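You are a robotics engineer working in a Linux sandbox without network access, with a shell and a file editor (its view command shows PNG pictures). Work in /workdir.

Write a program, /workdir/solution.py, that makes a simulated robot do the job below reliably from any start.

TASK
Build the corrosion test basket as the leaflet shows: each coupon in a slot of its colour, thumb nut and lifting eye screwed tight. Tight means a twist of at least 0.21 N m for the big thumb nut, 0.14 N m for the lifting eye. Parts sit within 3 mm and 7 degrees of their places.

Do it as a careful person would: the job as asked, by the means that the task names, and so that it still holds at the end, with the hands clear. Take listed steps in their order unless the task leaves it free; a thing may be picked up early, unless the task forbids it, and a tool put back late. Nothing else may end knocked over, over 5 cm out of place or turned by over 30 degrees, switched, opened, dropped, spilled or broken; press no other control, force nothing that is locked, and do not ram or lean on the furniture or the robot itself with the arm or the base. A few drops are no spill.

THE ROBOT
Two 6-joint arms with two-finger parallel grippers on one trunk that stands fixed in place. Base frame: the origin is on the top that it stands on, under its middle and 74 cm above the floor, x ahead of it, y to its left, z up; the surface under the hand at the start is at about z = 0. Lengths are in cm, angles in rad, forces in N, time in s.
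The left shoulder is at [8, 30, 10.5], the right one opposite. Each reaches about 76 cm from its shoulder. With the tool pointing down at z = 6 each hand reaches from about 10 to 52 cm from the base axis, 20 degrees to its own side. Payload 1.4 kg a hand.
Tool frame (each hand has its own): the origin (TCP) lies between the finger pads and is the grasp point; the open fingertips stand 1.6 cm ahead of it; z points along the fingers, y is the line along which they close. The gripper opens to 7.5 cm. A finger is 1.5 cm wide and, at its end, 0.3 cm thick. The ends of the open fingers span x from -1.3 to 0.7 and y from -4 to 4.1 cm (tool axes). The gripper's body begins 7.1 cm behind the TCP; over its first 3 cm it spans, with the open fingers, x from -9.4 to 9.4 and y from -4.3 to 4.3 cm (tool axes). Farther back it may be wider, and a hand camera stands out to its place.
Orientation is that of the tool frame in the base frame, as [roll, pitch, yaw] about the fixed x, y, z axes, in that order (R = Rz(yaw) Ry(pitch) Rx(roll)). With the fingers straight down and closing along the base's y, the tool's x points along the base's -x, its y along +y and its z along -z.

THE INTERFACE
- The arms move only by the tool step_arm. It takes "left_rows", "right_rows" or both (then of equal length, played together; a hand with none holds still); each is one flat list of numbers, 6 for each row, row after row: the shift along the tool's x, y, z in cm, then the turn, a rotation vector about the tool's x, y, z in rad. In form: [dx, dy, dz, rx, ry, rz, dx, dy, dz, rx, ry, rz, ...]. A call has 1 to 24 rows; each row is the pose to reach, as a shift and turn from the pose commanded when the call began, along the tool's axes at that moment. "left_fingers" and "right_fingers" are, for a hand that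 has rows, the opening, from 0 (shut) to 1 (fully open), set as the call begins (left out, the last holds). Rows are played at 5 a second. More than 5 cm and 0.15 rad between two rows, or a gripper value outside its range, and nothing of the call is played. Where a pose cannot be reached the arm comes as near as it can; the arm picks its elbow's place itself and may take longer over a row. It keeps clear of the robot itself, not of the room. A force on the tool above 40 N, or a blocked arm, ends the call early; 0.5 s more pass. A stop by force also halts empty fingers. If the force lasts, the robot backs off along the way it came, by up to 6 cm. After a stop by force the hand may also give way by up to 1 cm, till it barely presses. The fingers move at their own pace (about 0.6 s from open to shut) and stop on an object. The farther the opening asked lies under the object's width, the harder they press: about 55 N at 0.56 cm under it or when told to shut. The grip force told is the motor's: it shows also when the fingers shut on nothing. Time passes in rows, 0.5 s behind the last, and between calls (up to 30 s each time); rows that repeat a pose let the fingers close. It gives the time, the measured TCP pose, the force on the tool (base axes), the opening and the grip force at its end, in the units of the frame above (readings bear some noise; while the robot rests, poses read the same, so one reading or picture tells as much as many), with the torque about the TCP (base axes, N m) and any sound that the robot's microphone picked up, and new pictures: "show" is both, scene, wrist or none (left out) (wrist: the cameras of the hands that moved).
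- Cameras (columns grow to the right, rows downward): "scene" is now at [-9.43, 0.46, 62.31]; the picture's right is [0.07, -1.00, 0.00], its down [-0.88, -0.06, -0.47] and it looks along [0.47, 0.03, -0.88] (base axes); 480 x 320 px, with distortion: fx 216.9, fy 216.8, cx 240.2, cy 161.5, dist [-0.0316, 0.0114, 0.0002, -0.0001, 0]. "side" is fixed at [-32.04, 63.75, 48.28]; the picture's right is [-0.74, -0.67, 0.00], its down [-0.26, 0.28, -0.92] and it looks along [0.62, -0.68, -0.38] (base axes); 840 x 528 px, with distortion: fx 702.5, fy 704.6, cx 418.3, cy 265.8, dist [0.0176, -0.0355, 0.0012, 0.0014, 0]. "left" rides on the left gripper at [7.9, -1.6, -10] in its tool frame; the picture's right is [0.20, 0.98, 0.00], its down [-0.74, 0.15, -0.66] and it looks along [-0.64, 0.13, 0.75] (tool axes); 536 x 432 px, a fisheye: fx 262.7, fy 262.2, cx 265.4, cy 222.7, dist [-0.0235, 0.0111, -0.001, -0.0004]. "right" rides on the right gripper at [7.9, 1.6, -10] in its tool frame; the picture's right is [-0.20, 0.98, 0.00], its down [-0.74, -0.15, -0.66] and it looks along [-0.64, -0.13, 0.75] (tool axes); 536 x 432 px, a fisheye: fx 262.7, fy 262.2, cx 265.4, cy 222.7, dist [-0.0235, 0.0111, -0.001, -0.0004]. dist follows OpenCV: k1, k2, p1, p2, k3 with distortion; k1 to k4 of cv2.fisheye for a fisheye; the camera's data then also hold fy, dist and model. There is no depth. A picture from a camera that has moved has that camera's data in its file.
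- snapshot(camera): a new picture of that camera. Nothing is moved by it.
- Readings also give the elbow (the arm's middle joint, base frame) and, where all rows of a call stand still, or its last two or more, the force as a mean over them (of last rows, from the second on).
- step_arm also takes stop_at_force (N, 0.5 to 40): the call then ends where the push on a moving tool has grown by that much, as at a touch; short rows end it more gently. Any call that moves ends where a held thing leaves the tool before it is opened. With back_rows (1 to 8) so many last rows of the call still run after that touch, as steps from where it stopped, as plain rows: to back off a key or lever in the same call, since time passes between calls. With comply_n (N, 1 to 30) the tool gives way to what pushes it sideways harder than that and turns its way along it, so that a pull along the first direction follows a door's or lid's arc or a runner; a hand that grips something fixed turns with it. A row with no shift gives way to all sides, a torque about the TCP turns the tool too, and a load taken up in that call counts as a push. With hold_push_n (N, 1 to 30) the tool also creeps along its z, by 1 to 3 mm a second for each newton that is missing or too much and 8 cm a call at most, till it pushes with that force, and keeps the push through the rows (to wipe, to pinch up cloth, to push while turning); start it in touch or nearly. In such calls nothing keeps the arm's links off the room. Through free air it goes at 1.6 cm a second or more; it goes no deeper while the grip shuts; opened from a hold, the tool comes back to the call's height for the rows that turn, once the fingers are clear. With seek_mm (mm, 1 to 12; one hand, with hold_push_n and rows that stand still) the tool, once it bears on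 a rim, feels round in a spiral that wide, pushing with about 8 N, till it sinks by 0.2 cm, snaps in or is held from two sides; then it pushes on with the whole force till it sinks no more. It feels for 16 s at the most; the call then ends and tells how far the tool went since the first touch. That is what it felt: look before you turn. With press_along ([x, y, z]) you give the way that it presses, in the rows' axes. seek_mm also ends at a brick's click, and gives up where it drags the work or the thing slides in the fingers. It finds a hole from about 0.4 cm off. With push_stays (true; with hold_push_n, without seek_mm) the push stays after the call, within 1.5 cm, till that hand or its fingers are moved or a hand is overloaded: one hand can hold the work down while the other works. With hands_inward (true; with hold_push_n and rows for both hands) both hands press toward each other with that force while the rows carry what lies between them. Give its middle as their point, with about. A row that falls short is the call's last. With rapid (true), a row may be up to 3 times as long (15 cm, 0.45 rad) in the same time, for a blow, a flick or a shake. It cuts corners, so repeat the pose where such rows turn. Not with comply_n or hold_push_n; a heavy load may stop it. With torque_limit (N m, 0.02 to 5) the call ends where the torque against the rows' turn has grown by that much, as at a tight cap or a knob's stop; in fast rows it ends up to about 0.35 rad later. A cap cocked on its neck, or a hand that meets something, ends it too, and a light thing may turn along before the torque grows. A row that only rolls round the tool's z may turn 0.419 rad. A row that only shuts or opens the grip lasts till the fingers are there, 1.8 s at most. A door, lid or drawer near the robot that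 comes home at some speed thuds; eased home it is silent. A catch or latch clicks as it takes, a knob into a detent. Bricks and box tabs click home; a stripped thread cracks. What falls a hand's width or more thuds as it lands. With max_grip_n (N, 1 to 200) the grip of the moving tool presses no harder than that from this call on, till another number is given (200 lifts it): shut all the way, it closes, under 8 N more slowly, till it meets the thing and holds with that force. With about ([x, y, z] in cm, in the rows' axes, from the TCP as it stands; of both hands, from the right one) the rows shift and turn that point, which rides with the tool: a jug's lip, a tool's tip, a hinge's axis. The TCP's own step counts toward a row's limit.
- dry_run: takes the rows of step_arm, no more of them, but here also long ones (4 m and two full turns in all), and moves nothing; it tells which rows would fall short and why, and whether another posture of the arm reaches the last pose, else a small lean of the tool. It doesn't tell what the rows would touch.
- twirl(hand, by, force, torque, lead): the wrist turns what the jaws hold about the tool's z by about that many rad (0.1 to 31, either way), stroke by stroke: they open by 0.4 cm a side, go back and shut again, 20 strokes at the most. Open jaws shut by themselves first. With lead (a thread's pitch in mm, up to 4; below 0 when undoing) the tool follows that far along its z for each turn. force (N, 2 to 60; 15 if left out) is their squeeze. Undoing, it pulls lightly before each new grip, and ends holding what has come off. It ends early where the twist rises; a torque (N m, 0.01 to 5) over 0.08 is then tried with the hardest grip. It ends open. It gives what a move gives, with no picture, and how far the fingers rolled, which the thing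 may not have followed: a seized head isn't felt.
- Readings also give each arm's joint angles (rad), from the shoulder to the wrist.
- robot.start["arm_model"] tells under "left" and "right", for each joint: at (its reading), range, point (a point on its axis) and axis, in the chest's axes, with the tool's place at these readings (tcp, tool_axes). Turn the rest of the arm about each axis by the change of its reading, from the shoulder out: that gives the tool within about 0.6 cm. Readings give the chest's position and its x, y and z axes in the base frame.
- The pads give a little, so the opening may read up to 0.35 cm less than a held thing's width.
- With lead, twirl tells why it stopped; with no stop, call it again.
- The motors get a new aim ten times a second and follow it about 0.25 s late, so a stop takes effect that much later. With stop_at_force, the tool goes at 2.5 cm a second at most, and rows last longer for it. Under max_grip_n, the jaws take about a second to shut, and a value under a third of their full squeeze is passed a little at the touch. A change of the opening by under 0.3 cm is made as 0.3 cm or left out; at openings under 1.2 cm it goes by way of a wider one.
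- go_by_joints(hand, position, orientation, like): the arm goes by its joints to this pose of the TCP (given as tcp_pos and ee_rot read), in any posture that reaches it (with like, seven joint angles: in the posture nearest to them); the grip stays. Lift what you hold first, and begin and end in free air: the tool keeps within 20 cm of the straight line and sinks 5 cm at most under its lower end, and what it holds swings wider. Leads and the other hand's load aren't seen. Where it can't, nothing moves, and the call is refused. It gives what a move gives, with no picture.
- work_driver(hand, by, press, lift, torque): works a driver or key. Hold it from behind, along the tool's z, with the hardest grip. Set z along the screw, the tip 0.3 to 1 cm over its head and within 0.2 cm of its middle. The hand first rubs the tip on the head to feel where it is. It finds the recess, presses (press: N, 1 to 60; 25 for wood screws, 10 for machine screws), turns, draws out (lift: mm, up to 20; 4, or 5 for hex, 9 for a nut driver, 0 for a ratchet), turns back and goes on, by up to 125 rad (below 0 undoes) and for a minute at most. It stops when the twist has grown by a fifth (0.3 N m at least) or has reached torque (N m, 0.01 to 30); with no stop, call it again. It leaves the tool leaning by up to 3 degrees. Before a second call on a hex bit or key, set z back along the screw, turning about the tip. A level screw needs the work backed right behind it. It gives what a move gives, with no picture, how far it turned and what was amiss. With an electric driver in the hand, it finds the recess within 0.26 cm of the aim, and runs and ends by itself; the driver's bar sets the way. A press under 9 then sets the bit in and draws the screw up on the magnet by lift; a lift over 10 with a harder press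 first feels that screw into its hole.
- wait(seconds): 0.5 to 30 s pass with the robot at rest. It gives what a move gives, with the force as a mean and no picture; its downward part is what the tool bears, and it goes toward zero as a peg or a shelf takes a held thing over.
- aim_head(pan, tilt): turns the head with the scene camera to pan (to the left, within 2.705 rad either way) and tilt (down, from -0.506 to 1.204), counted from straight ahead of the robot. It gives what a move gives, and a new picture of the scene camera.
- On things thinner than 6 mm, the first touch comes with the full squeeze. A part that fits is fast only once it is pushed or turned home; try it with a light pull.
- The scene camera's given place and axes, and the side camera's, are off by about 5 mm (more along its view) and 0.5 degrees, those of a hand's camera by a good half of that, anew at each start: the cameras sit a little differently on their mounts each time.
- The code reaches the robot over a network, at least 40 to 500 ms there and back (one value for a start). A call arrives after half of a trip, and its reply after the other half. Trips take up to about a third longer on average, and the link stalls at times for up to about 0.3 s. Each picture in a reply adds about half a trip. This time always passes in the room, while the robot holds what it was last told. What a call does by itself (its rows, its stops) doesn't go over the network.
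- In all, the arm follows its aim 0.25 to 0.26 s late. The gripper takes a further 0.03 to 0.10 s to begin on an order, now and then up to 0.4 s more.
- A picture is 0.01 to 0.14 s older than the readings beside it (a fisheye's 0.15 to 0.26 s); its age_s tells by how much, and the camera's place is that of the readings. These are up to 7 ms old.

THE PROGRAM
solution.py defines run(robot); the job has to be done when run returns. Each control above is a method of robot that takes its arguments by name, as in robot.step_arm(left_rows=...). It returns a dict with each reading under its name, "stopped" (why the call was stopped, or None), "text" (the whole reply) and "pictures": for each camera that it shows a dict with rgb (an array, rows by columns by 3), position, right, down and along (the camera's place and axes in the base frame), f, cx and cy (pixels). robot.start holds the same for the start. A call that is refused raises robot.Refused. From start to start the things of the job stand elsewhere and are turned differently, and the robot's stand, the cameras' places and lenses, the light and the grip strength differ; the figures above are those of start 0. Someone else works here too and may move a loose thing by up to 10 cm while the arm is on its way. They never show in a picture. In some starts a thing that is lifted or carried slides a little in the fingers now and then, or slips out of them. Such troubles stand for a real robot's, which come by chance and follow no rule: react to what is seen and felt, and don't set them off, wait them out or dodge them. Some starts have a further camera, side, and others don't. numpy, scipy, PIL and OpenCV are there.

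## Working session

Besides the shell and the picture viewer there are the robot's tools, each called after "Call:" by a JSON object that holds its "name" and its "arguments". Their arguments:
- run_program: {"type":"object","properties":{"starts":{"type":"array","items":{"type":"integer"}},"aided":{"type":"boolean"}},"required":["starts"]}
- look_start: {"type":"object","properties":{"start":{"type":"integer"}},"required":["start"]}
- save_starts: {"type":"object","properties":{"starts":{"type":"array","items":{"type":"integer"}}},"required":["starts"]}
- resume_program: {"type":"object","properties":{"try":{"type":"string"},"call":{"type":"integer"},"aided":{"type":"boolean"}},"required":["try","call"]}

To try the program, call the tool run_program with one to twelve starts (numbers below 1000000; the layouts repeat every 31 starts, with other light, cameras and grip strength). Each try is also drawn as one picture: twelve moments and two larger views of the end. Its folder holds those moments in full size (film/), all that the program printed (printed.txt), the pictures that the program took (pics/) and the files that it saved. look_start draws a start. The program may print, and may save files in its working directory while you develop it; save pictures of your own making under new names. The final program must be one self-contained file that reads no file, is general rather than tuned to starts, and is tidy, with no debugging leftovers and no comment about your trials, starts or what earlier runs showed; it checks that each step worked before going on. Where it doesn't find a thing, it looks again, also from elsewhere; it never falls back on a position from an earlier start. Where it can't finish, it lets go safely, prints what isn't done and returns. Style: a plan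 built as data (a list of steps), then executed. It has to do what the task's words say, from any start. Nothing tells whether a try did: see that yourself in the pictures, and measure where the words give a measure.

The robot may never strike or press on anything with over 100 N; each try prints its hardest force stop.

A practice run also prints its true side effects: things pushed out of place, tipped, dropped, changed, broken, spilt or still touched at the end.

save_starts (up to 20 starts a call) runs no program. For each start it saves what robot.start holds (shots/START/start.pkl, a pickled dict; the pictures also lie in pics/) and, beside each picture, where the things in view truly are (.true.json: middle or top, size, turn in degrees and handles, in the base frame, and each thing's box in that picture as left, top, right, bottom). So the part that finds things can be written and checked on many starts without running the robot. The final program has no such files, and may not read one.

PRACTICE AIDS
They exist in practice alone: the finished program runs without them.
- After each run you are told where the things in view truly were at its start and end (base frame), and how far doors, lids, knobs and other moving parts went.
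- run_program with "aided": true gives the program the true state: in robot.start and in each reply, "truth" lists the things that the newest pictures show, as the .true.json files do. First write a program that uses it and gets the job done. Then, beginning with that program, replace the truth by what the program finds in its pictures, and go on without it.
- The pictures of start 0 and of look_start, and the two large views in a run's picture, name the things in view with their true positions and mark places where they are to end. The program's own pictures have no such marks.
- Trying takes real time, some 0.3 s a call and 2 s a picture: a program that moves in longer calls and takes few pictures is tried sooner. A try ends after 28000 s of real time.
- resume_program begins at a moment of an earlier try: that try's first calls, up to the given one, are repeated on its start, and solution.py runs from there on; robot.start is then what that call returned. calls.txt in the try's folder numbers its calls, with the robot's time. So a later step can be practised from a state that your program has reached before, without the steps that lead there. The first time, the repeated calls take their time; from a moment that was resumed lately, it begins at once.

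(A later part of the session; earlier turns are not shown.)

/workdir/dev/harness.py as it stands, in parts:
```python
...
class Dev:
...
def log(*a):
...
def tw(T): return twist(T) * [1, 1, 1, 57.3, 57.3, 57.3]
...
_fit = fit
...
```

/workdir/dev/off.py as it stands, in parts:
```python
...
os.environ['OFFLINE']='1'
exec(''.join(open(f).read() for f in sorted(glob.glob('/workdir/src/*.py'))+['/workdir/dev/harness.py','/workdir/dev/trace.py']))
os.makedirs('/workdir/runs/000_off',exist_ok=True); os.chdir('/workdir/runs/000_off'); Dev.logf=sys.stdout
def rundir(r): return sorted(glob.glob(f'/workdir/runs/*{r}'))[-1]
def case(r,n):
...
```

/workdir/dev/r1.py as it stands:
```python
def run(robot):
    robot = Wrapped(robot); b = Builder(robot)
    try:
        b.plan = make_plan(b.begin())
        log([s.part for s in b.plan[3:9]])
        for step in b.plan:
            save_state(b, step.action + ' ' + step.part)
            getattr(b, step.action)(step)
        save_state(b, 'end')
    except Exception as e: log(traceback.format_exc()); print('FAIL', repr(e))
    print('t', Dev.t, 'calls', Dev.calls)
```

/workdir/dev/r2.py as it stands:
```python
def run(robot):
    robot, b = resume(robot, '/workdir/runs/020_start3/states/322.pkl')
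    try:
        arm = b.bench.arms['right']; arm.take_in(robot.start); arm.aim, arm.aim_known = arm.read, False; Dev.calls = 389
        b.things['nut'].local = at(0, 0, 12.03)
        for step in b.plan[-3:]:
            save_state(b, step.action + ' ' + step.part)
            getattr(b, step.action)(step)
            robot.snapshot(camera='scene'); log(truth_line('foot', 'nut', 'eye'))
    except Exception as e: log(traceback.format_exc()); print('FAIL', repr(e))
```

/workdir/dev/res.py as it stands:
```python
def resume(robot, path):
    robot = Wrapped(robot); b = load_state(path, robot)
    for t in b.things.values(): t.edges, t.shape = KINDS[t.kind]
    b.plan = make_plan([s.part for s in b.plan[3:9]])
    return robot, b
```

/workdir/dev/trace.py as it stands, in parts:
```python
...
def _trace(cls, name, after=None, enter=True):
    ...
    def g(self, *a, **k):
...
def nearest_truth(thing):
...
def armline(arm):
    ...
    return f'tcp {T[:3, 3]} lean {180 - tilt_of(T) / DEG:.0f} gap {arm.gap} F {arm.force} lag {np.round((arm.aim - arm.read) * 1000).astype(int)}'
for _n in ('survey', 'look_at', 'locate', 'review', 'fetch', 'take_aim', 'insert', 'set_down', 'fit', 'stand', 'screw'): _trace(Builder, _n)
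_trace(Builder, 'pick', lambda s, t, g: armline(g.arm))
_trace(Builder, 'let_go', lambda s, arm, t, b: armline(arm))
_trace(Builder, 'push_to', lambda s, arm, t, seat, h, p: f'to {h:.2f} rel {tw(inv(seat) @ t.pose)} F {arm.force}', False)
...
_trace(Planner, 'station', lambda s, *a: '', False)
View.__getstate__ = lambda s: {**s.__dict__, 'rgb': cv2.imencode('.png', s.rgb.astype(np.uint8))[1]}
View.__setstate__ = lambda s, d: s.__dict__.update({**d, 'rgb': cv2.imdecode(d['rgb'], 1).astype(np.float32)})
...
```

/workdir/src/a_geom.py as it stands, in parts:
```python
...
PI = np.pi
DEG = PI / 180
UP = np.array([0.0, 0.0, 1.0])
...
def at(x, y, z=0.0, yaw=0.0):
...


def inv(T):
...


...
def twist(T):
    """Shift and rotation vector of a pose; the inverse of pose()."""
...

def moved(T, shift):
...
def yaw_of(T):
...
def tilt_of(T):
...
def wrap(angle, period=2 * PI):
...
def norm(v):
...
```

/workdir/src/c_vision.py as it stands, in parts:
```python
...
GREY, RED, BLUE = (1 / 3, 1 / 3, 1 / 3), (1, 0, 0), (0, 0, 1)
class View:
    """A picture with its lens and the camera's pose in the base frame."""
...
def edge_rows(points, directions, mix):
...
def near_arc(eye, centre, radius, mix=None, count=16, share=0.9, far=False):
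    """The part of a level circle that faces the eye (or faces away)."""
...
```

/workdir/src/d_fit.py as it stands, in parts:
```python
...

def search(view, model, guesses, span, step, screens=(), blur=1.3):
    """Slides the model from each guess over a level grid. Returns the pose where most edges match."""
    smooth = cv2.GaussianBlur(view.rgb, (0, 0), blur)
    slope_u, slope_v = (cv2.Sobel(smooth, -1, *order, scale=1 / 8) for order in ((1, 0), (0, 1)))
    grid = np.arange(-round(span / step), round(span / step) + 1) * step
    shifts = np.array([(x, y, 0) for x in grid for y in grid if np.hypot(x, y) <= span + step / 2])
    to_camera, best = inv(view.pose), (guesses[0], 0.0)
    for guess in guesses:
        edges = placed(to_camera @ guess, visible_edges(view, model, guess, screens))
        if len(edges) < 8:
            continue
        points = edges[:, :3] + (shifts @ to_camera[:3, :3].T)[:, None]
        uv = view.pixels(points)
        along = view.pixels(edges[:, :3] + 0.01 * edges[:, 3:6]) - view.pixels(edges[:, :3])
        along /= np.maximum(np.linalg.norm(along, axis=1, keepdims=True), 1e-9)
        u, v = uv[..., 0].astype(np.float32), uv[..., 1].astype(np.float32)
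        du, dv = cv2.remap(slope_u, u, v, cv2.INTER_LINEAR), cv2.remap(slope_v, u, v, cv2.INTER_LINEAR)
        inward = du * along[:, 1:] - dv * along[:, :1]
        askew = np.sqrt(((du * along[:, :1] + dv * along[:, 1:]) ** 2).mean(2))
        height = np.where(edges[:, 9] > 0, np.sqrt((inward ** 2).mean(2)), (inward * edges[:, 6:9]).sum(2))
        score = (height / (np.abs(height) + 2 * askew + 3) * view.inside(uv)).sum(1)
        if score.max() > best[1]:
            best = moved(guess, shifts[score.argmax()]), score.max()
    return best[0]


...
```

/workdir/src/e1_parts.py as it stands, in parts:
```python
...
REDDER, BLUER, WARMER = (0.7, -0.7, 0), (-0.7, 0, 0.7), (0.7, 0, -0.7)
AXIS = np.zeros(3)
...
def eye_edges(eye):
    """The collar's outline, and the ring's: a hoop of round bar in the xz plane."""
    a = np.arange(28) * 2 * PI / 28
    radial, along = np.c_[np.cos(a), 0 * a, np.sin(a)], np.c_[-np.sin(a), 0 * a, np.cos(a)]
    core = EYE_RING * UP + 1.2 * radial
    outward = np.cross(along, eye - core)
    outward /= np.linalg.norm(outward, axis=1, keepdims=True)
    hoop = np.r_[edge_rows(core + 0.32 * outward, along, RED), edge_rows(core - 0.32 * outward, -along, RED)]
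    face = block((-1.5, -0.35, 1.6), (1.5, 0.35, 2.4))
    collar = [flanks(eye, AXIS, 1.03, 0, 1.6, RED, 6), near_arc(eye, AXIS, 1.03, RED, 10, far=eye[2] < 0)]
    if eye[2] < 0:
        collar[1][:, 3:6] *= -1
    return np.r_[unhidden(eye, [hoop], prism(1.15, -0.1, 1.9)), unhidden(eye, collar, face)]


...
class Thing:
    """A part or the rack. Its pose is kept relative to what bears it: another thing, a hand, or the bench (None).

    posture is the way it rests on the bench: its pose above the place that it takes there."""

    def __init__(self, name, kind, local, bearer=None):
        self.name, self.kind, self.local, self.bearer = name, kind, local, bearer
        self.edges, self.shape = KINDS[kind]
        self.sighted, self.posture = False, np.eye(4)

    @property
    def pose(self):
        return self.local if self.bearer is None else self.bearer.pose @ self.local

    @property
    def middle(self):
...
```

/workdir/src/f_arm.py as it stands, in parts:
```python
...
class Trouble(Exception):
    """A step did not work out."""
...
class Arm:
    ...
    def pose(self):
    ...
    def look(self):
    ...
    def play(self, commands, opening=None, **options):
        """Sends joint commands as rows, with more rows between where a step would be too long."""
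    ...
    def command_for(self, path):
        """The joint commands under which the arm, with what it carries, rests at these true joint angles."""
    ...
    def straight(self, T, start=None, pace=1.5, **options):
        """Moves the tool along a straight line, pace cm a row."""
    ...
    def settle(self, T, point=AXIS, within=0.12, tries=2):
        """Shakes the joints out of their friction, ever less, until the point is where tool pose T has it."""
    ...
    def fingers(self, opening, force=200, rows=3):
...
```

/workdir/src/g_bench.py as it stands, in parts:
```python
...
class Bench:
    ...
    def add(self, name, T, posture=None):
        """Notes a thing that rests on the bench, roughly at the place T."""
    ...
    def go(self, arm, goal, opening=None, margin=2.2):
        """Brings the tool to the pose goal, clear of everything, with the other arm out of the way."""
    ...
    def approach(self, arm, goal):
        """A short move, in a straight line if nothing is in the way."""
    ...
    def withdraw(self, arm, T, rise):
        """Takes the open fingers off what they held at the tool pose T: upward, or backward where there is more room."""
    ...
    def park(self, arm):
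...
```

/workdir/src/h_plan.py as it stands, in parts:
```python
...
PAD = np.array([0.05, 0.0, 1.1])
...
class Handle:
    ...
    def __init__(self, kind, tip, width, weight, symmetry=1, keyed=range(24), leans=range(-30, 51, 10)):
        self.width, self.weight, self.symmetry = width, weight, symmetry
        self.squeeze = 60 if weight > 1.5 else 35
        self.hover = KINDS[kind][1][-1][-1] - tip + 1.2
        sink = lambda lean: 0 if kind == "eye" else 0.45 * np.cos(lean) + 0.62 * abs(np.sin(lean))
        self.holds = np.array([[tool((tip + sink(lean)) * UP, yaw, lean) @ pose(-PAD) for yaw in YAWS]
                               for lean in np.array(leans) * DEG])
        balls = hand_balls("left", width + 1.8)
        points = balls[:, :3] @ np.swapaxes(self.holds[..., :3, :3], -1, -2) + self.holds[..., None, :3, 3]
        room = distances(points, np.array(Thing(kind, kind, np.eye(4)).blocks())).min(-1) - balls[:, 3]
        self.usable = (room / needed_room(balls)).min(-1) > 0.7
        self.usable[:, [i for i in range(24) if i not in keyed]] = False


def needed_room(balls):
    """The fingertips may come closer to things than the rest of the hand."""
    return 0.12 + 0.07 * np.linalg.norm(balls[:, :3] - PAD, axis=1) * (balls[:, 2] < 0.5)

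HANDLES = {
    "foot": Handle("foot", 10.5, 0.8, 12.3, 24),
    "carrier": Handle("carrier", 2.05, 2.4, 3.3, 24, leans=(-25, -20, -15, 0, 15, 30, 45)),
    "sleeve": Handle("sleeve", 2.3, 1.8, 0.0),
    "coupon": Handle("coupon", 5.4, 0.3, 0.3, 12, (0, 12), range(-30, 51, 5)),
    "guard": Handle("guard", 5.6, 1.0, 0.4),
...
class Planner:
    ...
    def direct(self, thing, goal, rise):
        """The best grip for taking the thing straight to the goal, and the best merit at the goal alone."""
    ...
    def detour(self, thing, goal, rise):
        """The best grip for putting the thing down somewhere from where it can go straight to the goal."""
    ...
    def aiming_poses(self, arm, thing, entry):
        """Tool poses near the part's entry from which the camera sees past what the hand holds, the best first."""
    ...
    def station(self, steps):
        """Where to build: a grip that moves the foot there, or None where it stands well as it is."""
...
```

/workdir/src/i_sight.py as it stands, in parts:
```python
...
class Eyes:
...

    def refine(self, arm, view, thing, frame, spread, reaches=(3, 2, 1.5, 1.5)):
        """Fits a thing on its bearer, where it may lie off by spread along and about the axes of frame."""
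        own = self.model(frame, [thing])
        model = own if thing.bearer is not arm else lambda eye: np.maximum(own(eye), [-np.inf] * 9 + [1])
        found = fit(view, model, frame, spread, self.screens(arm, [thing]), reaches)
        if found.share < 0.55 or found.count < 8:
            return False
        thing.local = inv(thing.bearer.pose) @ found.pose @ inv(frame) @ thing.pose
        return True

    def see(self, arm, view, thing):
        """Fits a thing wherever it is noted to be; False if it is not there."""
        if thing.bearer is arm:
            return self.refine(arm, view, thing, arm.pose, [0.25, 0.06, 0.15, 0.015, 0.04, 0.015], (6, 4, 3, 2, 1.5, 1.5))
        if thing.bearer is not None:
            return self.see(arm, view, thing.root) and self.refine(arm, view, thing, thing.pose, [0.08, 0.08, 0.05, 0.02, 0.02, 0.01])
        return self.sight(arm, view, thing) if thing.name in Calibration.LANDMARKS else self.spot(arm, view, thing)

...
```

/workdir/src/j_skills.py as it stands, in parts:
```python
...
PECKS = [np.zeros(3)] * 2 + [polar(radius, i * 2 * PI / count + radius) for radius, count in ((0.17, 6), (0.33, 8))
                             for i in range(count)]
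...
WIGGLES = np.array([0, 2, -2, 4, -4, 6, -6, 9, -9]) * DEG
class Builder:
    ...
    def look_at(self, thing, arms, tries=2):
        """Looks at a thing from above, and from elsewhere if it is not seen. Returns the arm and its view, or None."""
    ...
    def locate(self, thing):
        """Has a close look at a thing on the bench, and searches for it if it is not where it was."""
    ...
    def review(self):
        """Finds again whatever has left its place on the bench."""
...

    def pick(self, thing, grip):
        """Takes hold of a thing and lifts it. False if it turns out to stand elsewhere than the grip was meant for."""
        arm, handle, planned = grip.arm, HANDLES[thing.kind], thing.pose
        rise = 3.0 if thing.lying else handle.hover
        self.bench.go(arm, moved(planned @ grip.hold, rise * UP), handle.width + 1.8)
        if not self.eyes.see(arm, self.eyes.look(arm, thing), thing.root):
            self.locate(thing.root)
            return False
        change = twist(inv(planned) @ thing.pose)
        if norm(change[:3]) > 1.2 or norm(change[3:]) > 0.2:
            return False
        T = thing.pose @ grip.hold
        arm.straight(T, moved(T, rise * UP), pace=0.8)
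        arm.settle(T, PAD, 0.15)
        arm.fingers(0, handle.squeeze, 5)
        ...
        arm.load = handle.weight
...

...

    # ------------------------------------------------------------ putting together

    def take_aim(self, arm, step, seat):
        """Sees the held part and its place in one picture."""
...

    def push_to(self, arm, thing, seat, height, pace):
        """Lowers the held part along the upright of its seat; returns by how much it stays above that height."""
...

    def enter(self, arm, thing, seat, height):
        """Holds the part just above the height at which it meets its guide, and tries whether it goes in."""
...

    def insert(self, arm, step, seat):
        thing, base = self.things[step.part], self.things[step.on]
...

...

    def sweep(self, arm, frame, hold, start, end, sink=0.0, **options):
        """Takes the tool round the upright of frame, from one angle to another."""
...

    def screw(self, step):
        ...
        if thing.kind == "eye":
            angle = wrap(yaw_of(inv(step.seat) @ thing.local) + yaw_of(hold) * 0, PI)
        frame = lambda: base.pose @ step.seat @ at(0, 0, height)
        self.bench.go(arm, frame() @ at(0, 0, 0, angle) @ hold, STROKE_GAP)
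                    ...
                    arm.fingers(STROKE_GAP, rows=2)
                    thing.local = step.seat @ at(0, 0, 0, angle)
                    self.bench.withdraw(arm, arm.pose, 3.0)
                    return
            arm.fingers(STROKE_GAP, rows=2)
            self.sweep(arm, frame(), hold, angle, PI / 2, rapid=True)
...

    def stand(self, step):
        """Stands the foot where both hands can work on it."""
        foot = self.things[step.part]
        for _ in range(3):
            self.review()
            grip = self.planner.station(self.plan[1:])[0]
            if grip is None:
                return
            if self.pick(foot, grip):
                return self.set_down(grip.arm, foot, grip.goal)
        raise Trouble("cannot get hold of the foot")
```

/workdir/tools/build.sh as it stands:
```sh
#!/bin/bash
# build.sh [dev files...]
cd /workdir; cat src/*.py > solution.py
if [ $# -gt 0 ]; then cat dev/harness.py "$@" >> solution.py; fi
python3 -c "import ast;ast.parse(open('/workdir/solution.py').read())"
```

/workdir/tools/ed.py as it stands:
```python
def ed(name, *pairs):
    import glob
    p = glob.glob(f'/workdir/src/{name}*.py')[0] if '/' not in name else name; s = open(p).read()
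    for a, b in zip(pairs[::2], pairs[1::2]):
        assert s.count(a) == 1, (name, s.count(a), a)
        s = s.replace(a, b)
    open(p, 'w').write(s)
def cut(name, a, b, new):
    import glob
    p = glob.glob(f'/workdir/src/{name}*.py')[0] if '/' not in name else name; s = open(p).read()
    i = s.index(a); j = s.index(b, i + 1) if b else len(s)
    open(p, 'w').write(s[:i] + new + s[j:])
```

View /workdir/scratch/a.png

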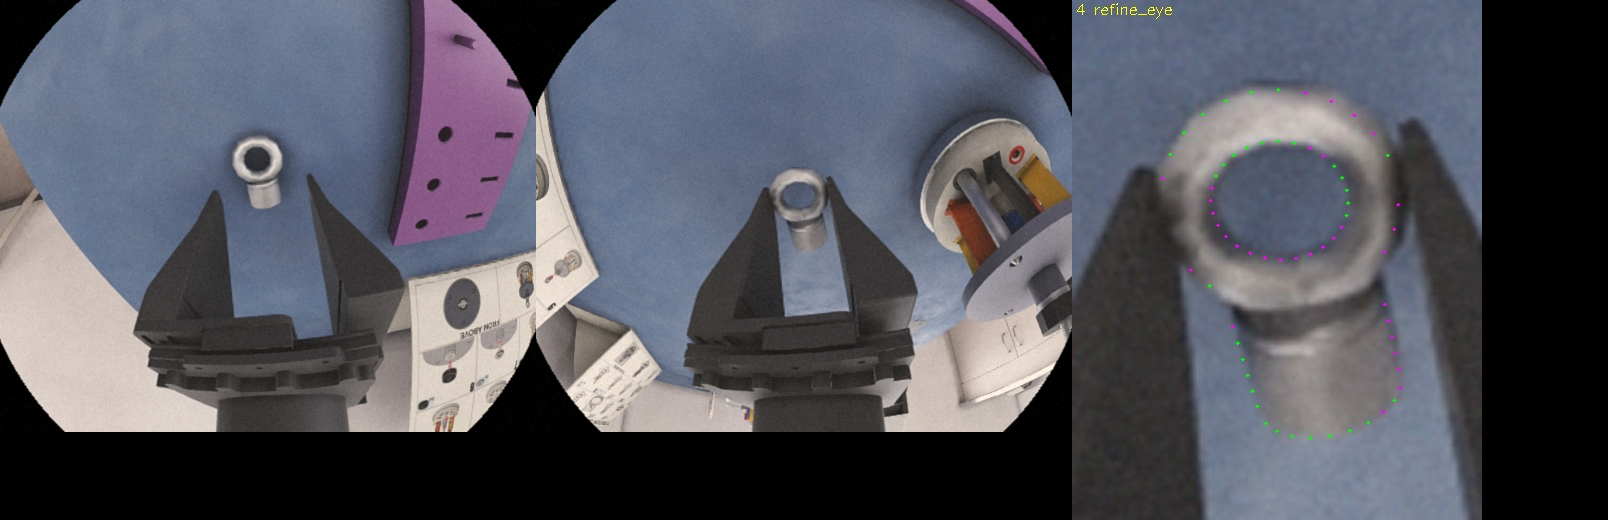

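```bash
cd /workdir && cat > scratch/e.py <<'EOF'
from ed import *
ed('d_fit', '''def search(view, model, guesses, span, step, screens=(), blur=1.3):
    """Slides the model from each guess over a level grid. Returns the pose where most edges match."""
    smooth = cv2.GaussianBlur(view.rgb, (0, 0), blur)
''', '''def search(view, model, guesses, span, step, screens=(), plane=np.eye(3)[:2]):
    """Slides the model from each guess over a grid in the plane of two axes. Returns the pose where most edges match."""
    smooth = cv2.GaussianBlur(view.rgb, (0, 0), 1.3)
''', '''np.array([(x, y, 0) for x in grid for y in grid if np.hypot(x, y) <= span + step / 2])''',
'''np.array([(x, y) for x in grid for y in grid if np.hypot(x, y) <= span + step / 2]) @ plane''')
cut('i_sight', '    def refine(', '    def see(', '''    def refine(self, arm, view, thing):
        """Fits a part where it is to sit on another."""
        found = fit(view, self.model(thing.pose, [thing]), thing.pose, [0.08, 0.08, 0.05, 0.02, 0.02, 0.01],
                    self.screens(arm, [thing]), (3, 2, 1.5, 1.5))
        return found.share > 0.55 and found.count >= 8

    def in_hand(self, arm, view, thing):
        """Fits a held part, which may have slid or swivelled between the fingers."""
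        frame, screens = arm.pose @ pose(PAD), self.screens(arm, [thing])
        shaded = self.model(frame, [thing])
        either = lambda eye: np.maximum(shaded(eye), [-np.inf] * 9 + [1])
        swivelled, options = [frame @ pose(rotvec=(0, angle * DEG, 0)) for angle in range(-15, 16, 3)], []
        for model in (shaded, either):
            slid = search(view, model, swivelled, 0.9, 0.1, screens, frame[:3, [0, 2]].T)
            for guess, doubt in ((frame, 0.0), (slid, 0.12)):
                found = fit(view, model, guess, [0.2, 0.06, 0.15, 0.015, 0.04, 0.015], screens, (4, 3, 2, 1.5, 1.5))
                options.append((found.share * (found.count >= 8) - doubt, found.pose))
        share, T = max(options, key=lambda option: option[0])
        if share > 0.45:
            thing.local = inv(arm.pose) @ T @ inv(frame) @ thing.pose
        return share > 0.45

''')
ed('i_sight', '''            return self.refine(arm, view, thing, arm.pose, [0.25, 0.06, 0.15, 0.015, 0.04, 0.015], (6, 4, 3, 2, 1.5, 1.5))
''', '''            return self.in_hand(arm, view, thing)
''', '''self.refine(arm, view, thing, thing.pose, [0.08, 0.08, 0.05, 0.02, 0.02, 0.01])''', 'self.refine(arm, view, thing)')
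EOF
PYTHONPATH=tools python3 scratch/e.py
cat > dev/t2.py <<'EOF'
exec(open('/workdir/dev/off.py').read())
Dev.logf=open('/dev/null','w')
res=[]
def fit(*a,**k):
    f=_fit(*a,**k); res.append((f.share,f.count,tw(inv(a[2])@f.pose),f.pose)); return f
for r in sys.argv[1:]:
  for n in sorted(int(os.path.basename(f)[:-4]) for f in glob.glob(rundir(r)+'/sees/*.pkl')):
    eyes,arm,view,thing=case(r,n)
    if thing.bearer is arm:
        res.clear(); L=thing.local; t0=time.time(); F=arm.pose@pose(PAD); ok=eyes.see(arm,view,thing); t=nearest_truth(thing)
        print(r[-6:],n,thing.name[:8],'lean %.0f'%(180-tilt_of(arm.pose)/DEG),ok,' '.join('%.2f/%d'%x[:2] for x in res),tw(inv(pose(PAD))@thing.local@inv(L)@pose(PAD)),'tilt %.1f true %s'%(tilt_of(thing.pose)/DEG,t['tilt']),'%.1fs'%(time.time()-t0))
EOF
python3 dev/t2.py 020_start3 020_start7 020_start0 018_start0 022_start3
```

```text
start3 19 foot lean 20 True 0.93/96 0.92/95 0.94/97 0.90/92 [ 0.21  0.02 -0.05 -0.19 -1.14  0.02] tilt 1.4 true 0 0.3s
start3 26 carrier lean 24 True 0.98/173 0.98/173 0.97/172 0.97/172 [-0.    0.02  0.01 -0.23  0.09  0.15] tilt 0.6 true 1 0.4s
start3 31 sleeve lean 29 True 0.61/22 0.66/25 0.64/23 0.65/24 [-0.12 -0.02 -0.08  0.67  0.28  0.39] tilt 0.6 true 1 0.1s
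start3 38 coupon 1 lean 0 True 1.00/27 1.00/28 1.00/27 1.00/28 [-0.09  0.02 -0.01  0.03 -0.4  -0.3 ] tilt 0.2 true 0 0.1s
start3 46 coupon 2 lean 1 True 0.93/27 0.90/26 0.93/27 0.90/26 [-0.01  0.02 -0.   -0.01 -0.32 -0.3 ] tilt 1.0 true 1 0.1s
start3 54 coupon 3 lean 6 True 0.90/27 0.93/27 0.90/27 0.93/27 [-0.03  0.01 -0.01 -0.04  0.5  -0.18] tilt 0.4 true 1 0.1s
start3 62 coupon 4 lean 35 True 0.81/25 0.79/23 0.81/25 0.79/23 [-0.01 -0.   -0.01 -0.18  0.06 -0.18] tilt 0.0 true 2 0.1s
start3 70 coupon 5 lean 35 True 0.90/28 0.65/22 0.90/28 0.65/22 [ 0.01 -0.    0.    0.07  0.03 -0.12] tilt 0.3 true 1 0.1s
start3 78 coupon 6 lean 0 True 1.00/29 1.00/28 1.00/29 1.00/28 [-0.11  0.01 -0.04 -0.08  0.34 -0.19] tilt 0.6 true 0 0.1s
start3 86 guard ro lean 1 True 0.92/23 0.84/21 0.88/22 0.88/22 [ 0.02 -0.03  0.01 -0.24 -0.7  -0.  ] tilt 1.4 true 1 0.1s
start3 93 guard ro lean 9 True 0.88/23 0.88/23 0.88/23 0.88/23 [-0.03  0.02  0.    0.07 -0.28  0.02] tilt 0.5 true 1 0.1s
start3 100 guard ro lean 1 True 0.76/19 0.73/19 0.76/19 0.73/19 [ 0.05 -0.    0.01 -0.18  0.54 -0.  ] tilt 1.1 true 0 0.1s
start3 108 keeper lean 20 True 0.74/70 0.74/70 0.79/74 0.79/74 [ 0.08  0.02 -0.05 -0.13 -0.4   0.33] tilt 0.6 true 1 0.2s
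start3 114 washer lean 10 True 0.63/17 0.63/17 0.70/19 0.67/18 [-0.05 -0.   -0.   -0.27 -0.5   0.05] tilt 0.3 true 1 0.1s
start3 120 nut lean 10 True 0.79/30 0.79/30 0.76/29 0.79/30 [-0.18 -0.01  0.05  0.27 -0.6  -0.04] tilt 0.8 true 1 0.1s
start7 25 foot lean 20 True 0.93/94 0.84/85 0.95/96 0.85/86 [ 0.11  0.01 -0.01  0.19 -1.3  -0.03] tilt 1.3 true 2 0.2s
start7 31 carrier lean 24 True 0.96/168 0.96/168 0.95/167 0.95/167 [ 0.04 -0.   -0.01  0.04  0.12  0.13] tilt 0.6 true 1 0.4s
start7 38 sleeve lean 30 True 0.70/30 0.70/30 0.80/35 0.63/27 [-0.17 -0.04  0.31 -0.15  3.48  0.1 ] tilt 3.6 true 0 0.1s
start0 21 foot lean 20 True 0.77/78 0.77/78 0.79/80 0.79/80 [ 0.22  0.02 -0.03  0.42 -1.32  1.6 ] tilt 1.2 true 1 0.2s
start0 26 carrier lean 25 True 0.94/148 0.94/148 0.95/150 0.95/150 [ 0.06  0.01 -0.04 -0.11 -0.06 -0.37] tilt 0.3 true 1 0.3s
start0 28 carrier lean 25 True 0.93/147 0.93/147 0.96/151 0.96/151 [-0.01  0.    0.01 -0.    0.07 -0.05] tilt 0.3 true 0 0.3s
start0 30 carrier lean 25 True 0.94/148 0.94/148 0.97/153 0.97/153 [ 0.    0.    0.    0.06 -0.18  0.03] tilt 0.3 true 0 0.3s
start0 32 carrier lean 25 True 0.96/152 0.96/152 0.97/154 0.97/154 [-0.   -0.   -0.   -0.01  0.1  -0.  ] tilt 0.6 true 1 0.3s
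start0 19 carrier lean 15 True 0.99/175 0.99/175 0.99/175 0.99/175 [ 0.09  0.02 -0.02 -0.08 -0.05  0.02] tilt 0.7 true 0 0.4s
start0 26 carrier lean 24 True 0.92/166 0.92/166 0.94/171 0.94/171 [-0.09  0.01 -0.09  0.06 -0.19 -0.17] tilt 1.6 true 2 0.4s
start3 4 eye lean 3 True 0.31/21 0.35/23 0.50/33 0.50/33 [-0.04 -0.05 -0.13  0.22  0.54 -1.54] tilt 102.5 true 103 0.2s
```

```bash
cd /workdir && cat > scratch/e.py <<'EOF'
from ed import *
ed('i_sight', '''        for model in (shaded, either):
            slid = search(view, model, swivelled, 0.9, 0.1, screens, frame[:3, [0, 2]].T)
            for guess, doubt in ((frame, 0.0), (slid, 0.12)):
                found = fit(view, model, guess, [0.2, 0.06, 0.15, 0.015, 0.04, 0.015], screens, (4, 3, 2, 1.5, 1.5))
''', '''        for model, handicap in ((shaded, 0.0), (either, 0.1)):
            slid = search(view, model, swivelled, 0.9, 0.1, screens, frame[:3, [0, 2]].T)
            for guess, doubt in ((frame, handicap), (slid, handicap + 0.12)):
                found = fit(view, model, guess, [0.15, 0.05, 0.08, 0.01, 0.025, 0.015], screens, (4, 3, 2, 1.5, 1.5))
''', 'if share > 0.45:', 'if share > 0.4:', 'return share > 0.45', 'return share > 0.4')
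ed('e1_parts', 'along, RED), edge_rows(core - 0.32 * outward, -along, RED)]', 'along, WARMER), edge_rows(core - 0.32 * outward, -along, WARMER)]',
 '1.6, RED, 6), near_arc(eye, AXIS, 1.03, RED, 10', '1.6, WARMER, 6), near_arc(eye, AXIS, 1.03, WARMER, 10')
EOF
cat > dev/t3.py <<'EOF'
exec(open('/workdir/dev/off.py').read())
Dev.logf=open('/dev/null','w')
res=[]
def fit(*a,**k):
    f=_fit(*a,**k); res.append((f.share,f.count)); return f
for r in sorted(glob.glob('/workdir/runs/0[12]*/sees')):
  r=r.split('/')[-2]
  if r<'017': continue
  for n in sorted(int(os.path.basename(f)[:-4]) for f in glob.glob(rundir(r)+'/sees/*.pkl')):
    try: eyes,arm,view,thing=case(r,n)
    except Exception: continue
    if thing.kind==sys.argv[1]:
        res.clear(); ok=eyes.see(arm,view,thing); t=nearest_truth(thing)
        print(r,n,ok,' '.join('%.2f/%d'%x[:2] for x in res),thing.pose[:3,3],'yaw %.1f true %s'%(yaw_of(thing.pose)/DEG,t['yaw']))
EOF
python3 dev/t3.py eye; PYTHONPATH=tools python3 scratch/e.py; echo; python3 dev/t3.py eye
```

```text
018_start0 12 True 0.76/53 [27.51 -0.39  1.44] yaw -168.2 true -168.0
018_start3 15 True 0.76/53 [ 36.92 -35.03   1.33] yaw -84.9 true -84.0
018_start7 13 True 0.81/57 [30.44 10.5   1.38] yaw -167.5 true -167.0
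020_start0 12 True 0.76/53 [27.46 -0.39  1.46] yaw -167.8 true -168.0
020_start0 19 True 0.71/50 [28.01  0.09  1.43] yaw -167.7 true -168.0
020_start18 13 True 0.72/50 [39.18 -2.61  1.38] yaw -129.8 true -128.0
020_start3 16 True 0.80/56 [ 37.16 -34.55   1.25] yaw -84.7 true -84.0
020_start7 13 True 0.83/58 [30.47 10.41  1.4 ] yaw -167.4 true -167.0
022_start3 3 True 0.74/52 [ 36.86 -34.93   1.16] yaw -85.4 true -84.0
022_start3 4 True 0.31/21 0.35/23 0.50/33 0.50/33 [28.94  1.91  4.88] yaw 31.3 true 31.0

018_start0 12 True 0.80/56 [27.48 -0.36  1.5 ] yaw -168.8 true -168.0
018_start3 15 True 0.67/47 [ 36.88 -35.01   1.38] yaw -84.4 true -84.0
018_start7 13 True 0.56/39 [30.33 10.57  1.5 ] yaw -168.1 true -167.0
020_start0 12 True 0.89/62 [27.45 -0.38  1.49] yaw -168.0 true -168.0
020_start0 19 True 0.81/57 [28.02  0.09  1.44] yaw -167.3 true -168.0
020_start18 13 False 0.36/25 [36.    1.05  1.41] yaw 0.0 true -128.0
020_start3 16 True 0.73/51 [ 37.09 -34.52   1.32] yaw -84.6 true -84.0
020_start7 13 True 0.61/43 [30.36 10.48  1.52] yaw -168.0 true -167.0
022_start3 3 False 0.49/34 [ 37.16 -34.55   1.25] yaw -84.7 true -84.0
022_start3 4 True 0.56/37 0.55/36 0.50/33 0.46/31 [28.9   1.95  4.84] yaw 30.4 true 31.0
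```

```bash
cd /workdir && sed -i 's/along, WARMER)/along, PALER)/g; s/1.6, WARMER, 6)/1.6, PALER, 6)/; s/1.03, WARMER, 10/1.03, PALER, 10/; s/^REDDER, BLUER, WARMER = .*/REDDER, BLUER, PALER = (0.7, -0.7, 0), (-0.7, 0, 0.7), (1.2, 0, -0.7)/' src/e1_parts.py; grep -n WARMER src/*; python3 dev/t3.py eye; sed -i 's/(1.2, 0, -0.7)/(1.2, 0, -0.9)/' src/e1_parts.py; echo;  python3 dev/t3.py eye | cut -c1-60
```

```text
018_start0 12 True 0.79/55 [27.51 -0.38  1.46] yaw -168.2 true -168.0
018_start3 15 True 0.77/54 [ 36.93 -35.04   1.32] yaw -85.1 true -84.0
018_start7 13 True 0.87/61 [30.44 10.5   1.39] yaw -167.6 true -167.0
020_start0 12 True 0.81/57 [27.47 -0.42  1.43] yaw -168.1 true -168.0
020_start0 19 True 0.76/53 [27.99  0.11  1.47] yaw -167.4 true -168.0
020_start18 13 True 0.75/52 [39.21 -2.6   1.36] yaw -129.5 true -128.0
020_start3 16 True 0.79/55 [ 37.14 -34.54   1.26] yaw -84.7 true -84.0
020_start7 13 True 0.87/61 [30.46 10.41  1.4 ] yaw -167.5 true -167.0
022_start3 3 True 0.71/50 [ 36.86 -34.92   1.18] yaw -85.4 true -84.0
022_start3 4 True 0.41/27 0.42/28 0.50/33 0.46/31 [28.98  1.96  4.89] yaw 30.1 true 31.0

018_start0 12 True 0.83/58 [27.51 -0.39  1.45] yaw -168.3 tr
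018_start3 15 True 0.77/54 [ 36.94 -35.04   1.3 ] yaw -85.2 
018_start7 13 True 0.84/59 [30.42 10.51  1.41] yaw -167.6 tr
020_start0 12 True 0.81/57 [27.47 -0.41  1.44] yaw -168.1 tr
020_start0 19 True 0.79/55 [28.    0.11  1.46] yaw -167.3 tr
020_start18 13 True 0.80/55 [39.24 -2.58  1.35] yaw -128.8 t
020_start3 16 True 0.77/54 [ 37.13 -34.54   1.27] yaw -84.7 
020_start7 13 True 0.86/60 [30.46 10.42  1.41] yaw -167.5 tr
022_start3 3 True 0.70/49 [ 36.85 -34.92   1.19] yaw -85.4 t
022_start3 4 True 0.43/28 0.47/31 0.50/33 0.46/31 [28.95  1.
```

```bash
cd /workdir && cat > scratch/e.py <<'EOF'
from ed import *
ed('e1_parts', '''        self.sighted, self.posture = False, np.eye(4)
''', '''        self.sighted, self.posture = False, np.eye(4)
        self.origin = self.target = None

    @property
    def held(self):
        return self.bearer is not None and not isinstance(self.bearer, Thing)
''', '''    posture is the way it rests on the bench: its pose above the place that it takes there."""''',
'''    posture is the way it rests on the bench: its pose above the place that it takes there.
    origin and target, each a relative pose and a bearer, tell where a hand took it and is to put it."""''')
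cut('j_skills', '    def pick(', '    # ------------------------------------------------------------ putting together', '''    def pick(self, thing, grip, bearer):
        """Takes hold of a thing that is to go on bearer and lifts it, unless it turns out to stand elsewhere."""
        arm, handle, planned = grip.arm, HANDLES[thing.kind], thing.pose
        rise = 3.0 if thing.lying else handle.hover
        self.bench.go(arm, moved(planned @ grip.hold, rise * UP), handle.width + 1.8)
        if not self.eyes.see(arm, self.eyes.look(arm, thing), thing.root):
            self.locate(thing.root)
            return
        change = twist(inv(planned) @ thing.pose)
        if norm(change[:3]) > 1.2 or norm(change[3:]) > 0.2:
            return
        T = thing.pose @ grip.hold
        if not arm.aim_known:
            arm.settle(moved(T, rise * UP), PAD, 1.0)
        arm.straight(T, moved(T, rise * UP), pace=0.8)
        arm.settle(T, PAD, 0.15)
        arm.fingers(0, handle.squeeze, 5)
        if not handle.fits(arm.gap):
            raise Trouble(f"the fingers missed the {thing.name}")
        thing.origin = thing.local, thing.bearer
        thing.target = grip.goal if bearer is None else inv(bearer.pose) @ grip.goal, bearer
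        off = twist(inv(arm.pose) @ thing.pose @ grip.hold) * [1, 0, 1, 0, 1, 0]
        thing.local, thing.bearer, arm.load = pose(off[:3], off[3:]) @ inv(grip.hold), arm, handle.weight
        arm.straight(moved(arm.pose, 3.0 * UP), pace=0.7)

    def check_hold(self, thing):
        """Makes sure that the hand still has the thing, and sees how. Returns the picture."""
        arm = thing.bearer
        view = arm.look()
        if not HANDLES[thing.kind].fits(arm.gap):
            raise Trouble(f"the {thing.name} has slipped out of the fingers")
        self.eyes.see(arm, view, thing)
        return view

    def let_go(self, thing):
        """Opens the fingers where the thing rests at its target, and backs away."""
        arm, handle, T = thing.bearer, HANDLES[thing.kind], thing.bearer.pose
        arm.load = 0.0
        arm.play([arm.command_for(arm.joints)[0]] * 2)
        arm.fingers(handle.width + 0.9, rows=2)
        thing.local, thing.bearer = thing.target
        self.bench.withdraw(arm, T, handle.hover)

    def set_down(self, thing):
        """Stands a held thing at its target on the bench."""
        arm, goal = thing.bearer, thing.target[0]
        self.bench.go(arm, moved(goal, 3.0 * UP) @ inv(thing.local))
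        self.check_hold(thing)
        T = goal @ inv(thing.local)
        arm.straight(moved(T, -0.25 * UP), moved(T, 3.0 * UP), pace=0.5)
        self.let_go(thing)
        self.bench.add(thing.name, goal @ inv(thing.posture))

    def fetch(self, step):
        """Takes the step's part in a grip that suits its place, after putting it down more handily if need be."""
        thing, base = self.things[step.part], self.things[step.on]
        for _ in range(7):
            if thing.held and thing.target[1] is base:
                return
            if thing.held:
                self.set_down(thing)
                self.locate(thing)
            self.review()
            goal = base.pose @ step.seat
            grip = direct = self.planner.direct(thing, goal, step.depth + 0.8)[0]
            if direct.merit < 1.2 and thing.bearer is None:
                grip = max(direct, self.planner.detour(thing, goal, step.depth + 0.8), key=lambda grip: grip.merit)
            if not grip.merit:
                raise Trouble(f"no grip suits the {thing.name}")
            self.pick(thing, grip, base if grip is direct else None)
        raise Trouble(f"cannot get hold of the {thing.name}")

''')
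cut('j_skills', '    def take_aim(', '    def push_to(', '''    def take_aim(self, thing, depth):
        """Sees the held part and its place in one picture, and brings it over that place."""
        arm, (seat, base) = thing.bearer, thing.target
        for T in self.planner.aiming_poses(arm, thing, base.pose @ seat @ at(0, 0, depth))[:3]:
            self.bench.go(arm, T)
            if self.eyes.see(arm, self.check_hold(thing), base.root):
                return self.bench.approach(arm, base.pose @ seat @ at(0, 0, depth + 1.0) @ inv(thing.local))
        raise Trouble(f"the {base.name} is not where it was")

''')
cut('j_skills', '    def insert(', '    def sweep(', '''    def insert(self, thing, step):
        """Lowers the held part into its place; where it does not go in at once, tries a little to each side."""
        arm, (seat, base) = thing.bearer, thing.target
        for attempt, peck in enumerate(PECKS):
            if attempt < 2:
                self.take_aim(thing, step.depth)
            goal = moved(base.pose @ seat, peck)
            if self.enter(arm, thing, goal, step.depth):
                break
            self.push_to(arm, thing, goal, step.depth + 0.8, 0.6)
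        else:
            raise Trouble(f"the {thing.name} does not go into its place")
        for height in np.arange(step.depth - 3.5, step.catch + 0.9, -2.5):
            if self.push_to(arm, thing, goal, height, 0.8) > 1.0:
                raise Trouble(f"the {thing.name} sticks on the rod")
        if step.catch:
            goal = next((goal @ at(0, 0, 0, yaw) for yaw in WIGGLES
                         if self.enter(arm, thing, goal @ at(0, 0, 0, yaw), step.catch)), goal)
        if self.push_to(arm, thing, goal, -0.45, 0.5) > 1.1:
            raise Trouble(f"the {thing.name} does not go home")

    def confirm(self, arm, thing):
        if not (self.eyes.see(arm, arm.look(), thing) or self.look_at(thing, [arm], 3)):
            raise Trouble(f"the {thing.name} is not seen in its place")

    def fit(self, step):
        """Puts a part in its place."""
        thing = self.things[step.part]
        if thing.bearer is not self.things[step.on]:
            self.fetch(step)
            self.insert(thing, step)
            self.let_go(thing)
        self.confirm(min(self.arms, key=lambda arm: arm.parked), thing)

''')
ed('j_skills', '''            angle = wrap(yaw_of(inv(step.seat) @ thing.local) + yaw_of(hold) * 0, PI)
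''', '''            angle = wrap(yaw_of(inv(step.seat) @ thing.local) - np.arctan2(-hold[0, 1], hold[1, 1]), PI)
''', '''                    thing.local = step.seat @ at(0, 0, 0, angle)
                    self.bench.withdraw(arm, arm.pose, 3.0)
                    return
''', '''                    thing.local = step.seat @ at(0, 0, 0, angle + np.arctan2(-hold[0, 1], hold[1, 1]))
                    self.bench.withdraw(arm, arm.pose, 3.0)
                    return self.confirm(arm, thing)
''')
cut('j_skills', '    def stand(', None, '''    def stand(self, step):
        """Stands the foot where both hands can work on it."""
        foot = self.things[step.part]
        for _ in range(4):
            if foot.held:
                self.set_down(foot)
                return self.locate(foot)
            self.review()
            grip = self.planner.station(self.plan[1:])[0]
            if grip is None:
                return None
            self.pick(foot, grip, None)
        raise Trouble("cannot get hold of the foot")

    # ------------------------------------------------------------ carrying out a step

    def recover(self, step):
        """Gets the hands clear after a mishap, and finds out what has become of the step's part."""
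        thing, arm = self.things[step.part], min(self.arms, key=lambda arm: arm.parked)
        handle = HANDLES[thing.kind]
        if not thing.held:
            if not arm.parked:
                arm.fingers(max(arm.gap, handle.width + 1.2))
                self.bench.withdraw(arm, arm.pose, handle.hover)
            return
        places = [(local if bearer is None else bearer.pose @ local, local, bearer) for local, bearer in (thing.target, thing.origin)]
        under = [place for place in places if norm((place[0] - thing.pose)[:2, 3]) < 2.5]
        if handle.fits(arm.gap):
            rise = places[0][0][2, 3] + step.depth + 1.0 - thing.pose[2, 3]
            if under and rise > 0:
                arm.straight(moved(arm.pose, rise * UP), pace=0.8)
            return
        arm.load = 0.0
        if under:
            thing.local, thing.bearer = under[0][1:]
        else:
            thing.local, thing.bearer = at(*thing.middle[:2], 0, yaw_of(thing.pose)) @ thing.posture, None
        self.bench.withdraw(arm, arm.pose, handle.hover)
        if thing.bearer is None:
            self.bench.add(thing.name, thing.pose @ inv(thing.posture))
            self.locate(thing)

    def perform(self, step):
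        for attempts_left in range(4, -1, -1):
            try:
                return getattr(self, step.action)(step)
            except Trouble:
                if not attempts_left:
                    raise
                self.recover(step)

    def finish(self):
        """Takes both hands away."""
        for arm in self.arms:
            self.bench.park(arm)


''')
ed('h_plan', '''        self.usable[:, [i for i in range(24) if i not in keyed]] = False
''', '''        self.usable[:, [i for i in range(24) if i not in keyed]] = False

    def fits(self, gap):
        """Whether fingers that have shut to this gap hold the part."""
        return gap > 0.06 and abs(gap - self.width + 0.08) < 0.35
''')
ed('/workdir/dev/trace.py', "lambda s, t, g: armline(g.arm)", "lambda s, t, g, b: armline(g.arm)", "_trace(Builder, 'let_go', lambda s, arm, t, b: armline(arm))", "_trace(Builder, 'let_go')",
 "'stand', 'screw')", "'stand', 'screw', 'recover')", "View.__getstate__", '''_ti = Trouble.__init__
def _tinit(s, *a): _ti(s, *a); log('TROUBLE', *a)
Trouble.__init__ = _tinit
View.__getstate__''')
EOF
PYTHONPATH=tools python3 scratch/e.py; sed -i 's/getattr(b, step.action)(step)/b.perform(step)/' dev/r1.py dev/r2.py; sed -i "s/        save_state(b, 'end')/        b.finish(); save_state(b, 'end')/" dev/r1.py
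tools/build.sh dev/trace.py dev/res.py dev/r2.py
```

```text
(no output)
```

Call:
{"name": "resume_program", "arguments": {"try": "020_start3", "call": 389, "aided": true}}

```text
start 3: the program ran to its end; ended at 1037 s after 141 calls; force stops 0; side effects: none; picture: runs/023_start3/film.png
truly, at the start (base frame, cm): basket foot middle [25.1, -2.0, 7.4], turned 87.0 degrees; slotted carrier middle [20.8, 18.8, 1.8], turned -108.0 degrees; keeper disc middle [40.1, 25.0, 1.2], turned 38.0 degrees; copper coupon middle [19.9, -16.9, 3.9], turned -86.0 degrees; brass coupon middle [36.7, -15.8, 3.9], turned -86.0 degrees; steel coupon middle [28.3, -16.3, 3.9], turned -86.0 degrees; copper coupon middle [32.5, -16.0, 3.9], turned -86.0 degrees; brass coupon middle [24.1, -16.6, 3.9], turned -86.0 degrees; steel coupon middle [40.8, -15.5, 3.9], turned -86.0 degrees; guard rod middle [32.9, -22.2, 4.5], turned -86.0 degrees; guard rod middle [37.1, -22.0, 4.5], turned -86.0 degrees; guard rod middle [41.2, -21.7, 4.5], turned -86.0 degrees; spacer sleeve middle [48.1, 4.7, 2.0], turned -55.0 degrees; thick washer middle [20.3, -23.1, 3.1], turned -86.0 degrees; big thumb nut middle [44.6, -5.8, 0.7], turned -91.0 degrees; lifting eye middle [35.5, -34.6, 0.8], turned -84.0 degrees
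truly, at the end (base frame, cm): basket foot middle [17.1, -4.1, 7.4], turned 24.0 degrees; slotted carrier middle [17.1, -4.1, 3.4], turned 23.0 degrees; keeper disc middle [17.1, -4.1, 10.4], turned -97.0 degrees; copper coupon middle [20.5, -2.7, 5.5], turned -157.0 degrees; brass coupon middle [16.7, -7.7, 5.5], turned -98.0 degrees; copper coupon middle [13.9, -5.6, 5.5], turned -157.0 degrees; steel coupon middle [19.9, -6.5, 5.5], turned 143.0 degrees; guard rod middle [15.3, 0.1, 6.1], turned -66.0 degrees; guard rod middle [14.3, -7.8, 6.1], turned -22.0 degrees; guard rod middle [21.7, -4.7, 6.1], turned -66.0 degrees; big thumb nut middle [17.1, -4.1, 12.7], turned 17.0 degrees; lifting eye middle [17.1, -4.1, 16.5], turned 130.0 degrees; electrode sleeve middle [26.3, 53.5, 9.8], turned -90.0 degrees; port stopper middle [26.3, 49.5, 10.7], turned -90.0 degrees; coupon holder middle [30.6, -19.2, 1.8], turned -86.0 degrees; dosing tip middle [26.3, 45.5, 8.1], turned -90.0 degrees
FAIL Trouble('the eye is not seen in its place')
```

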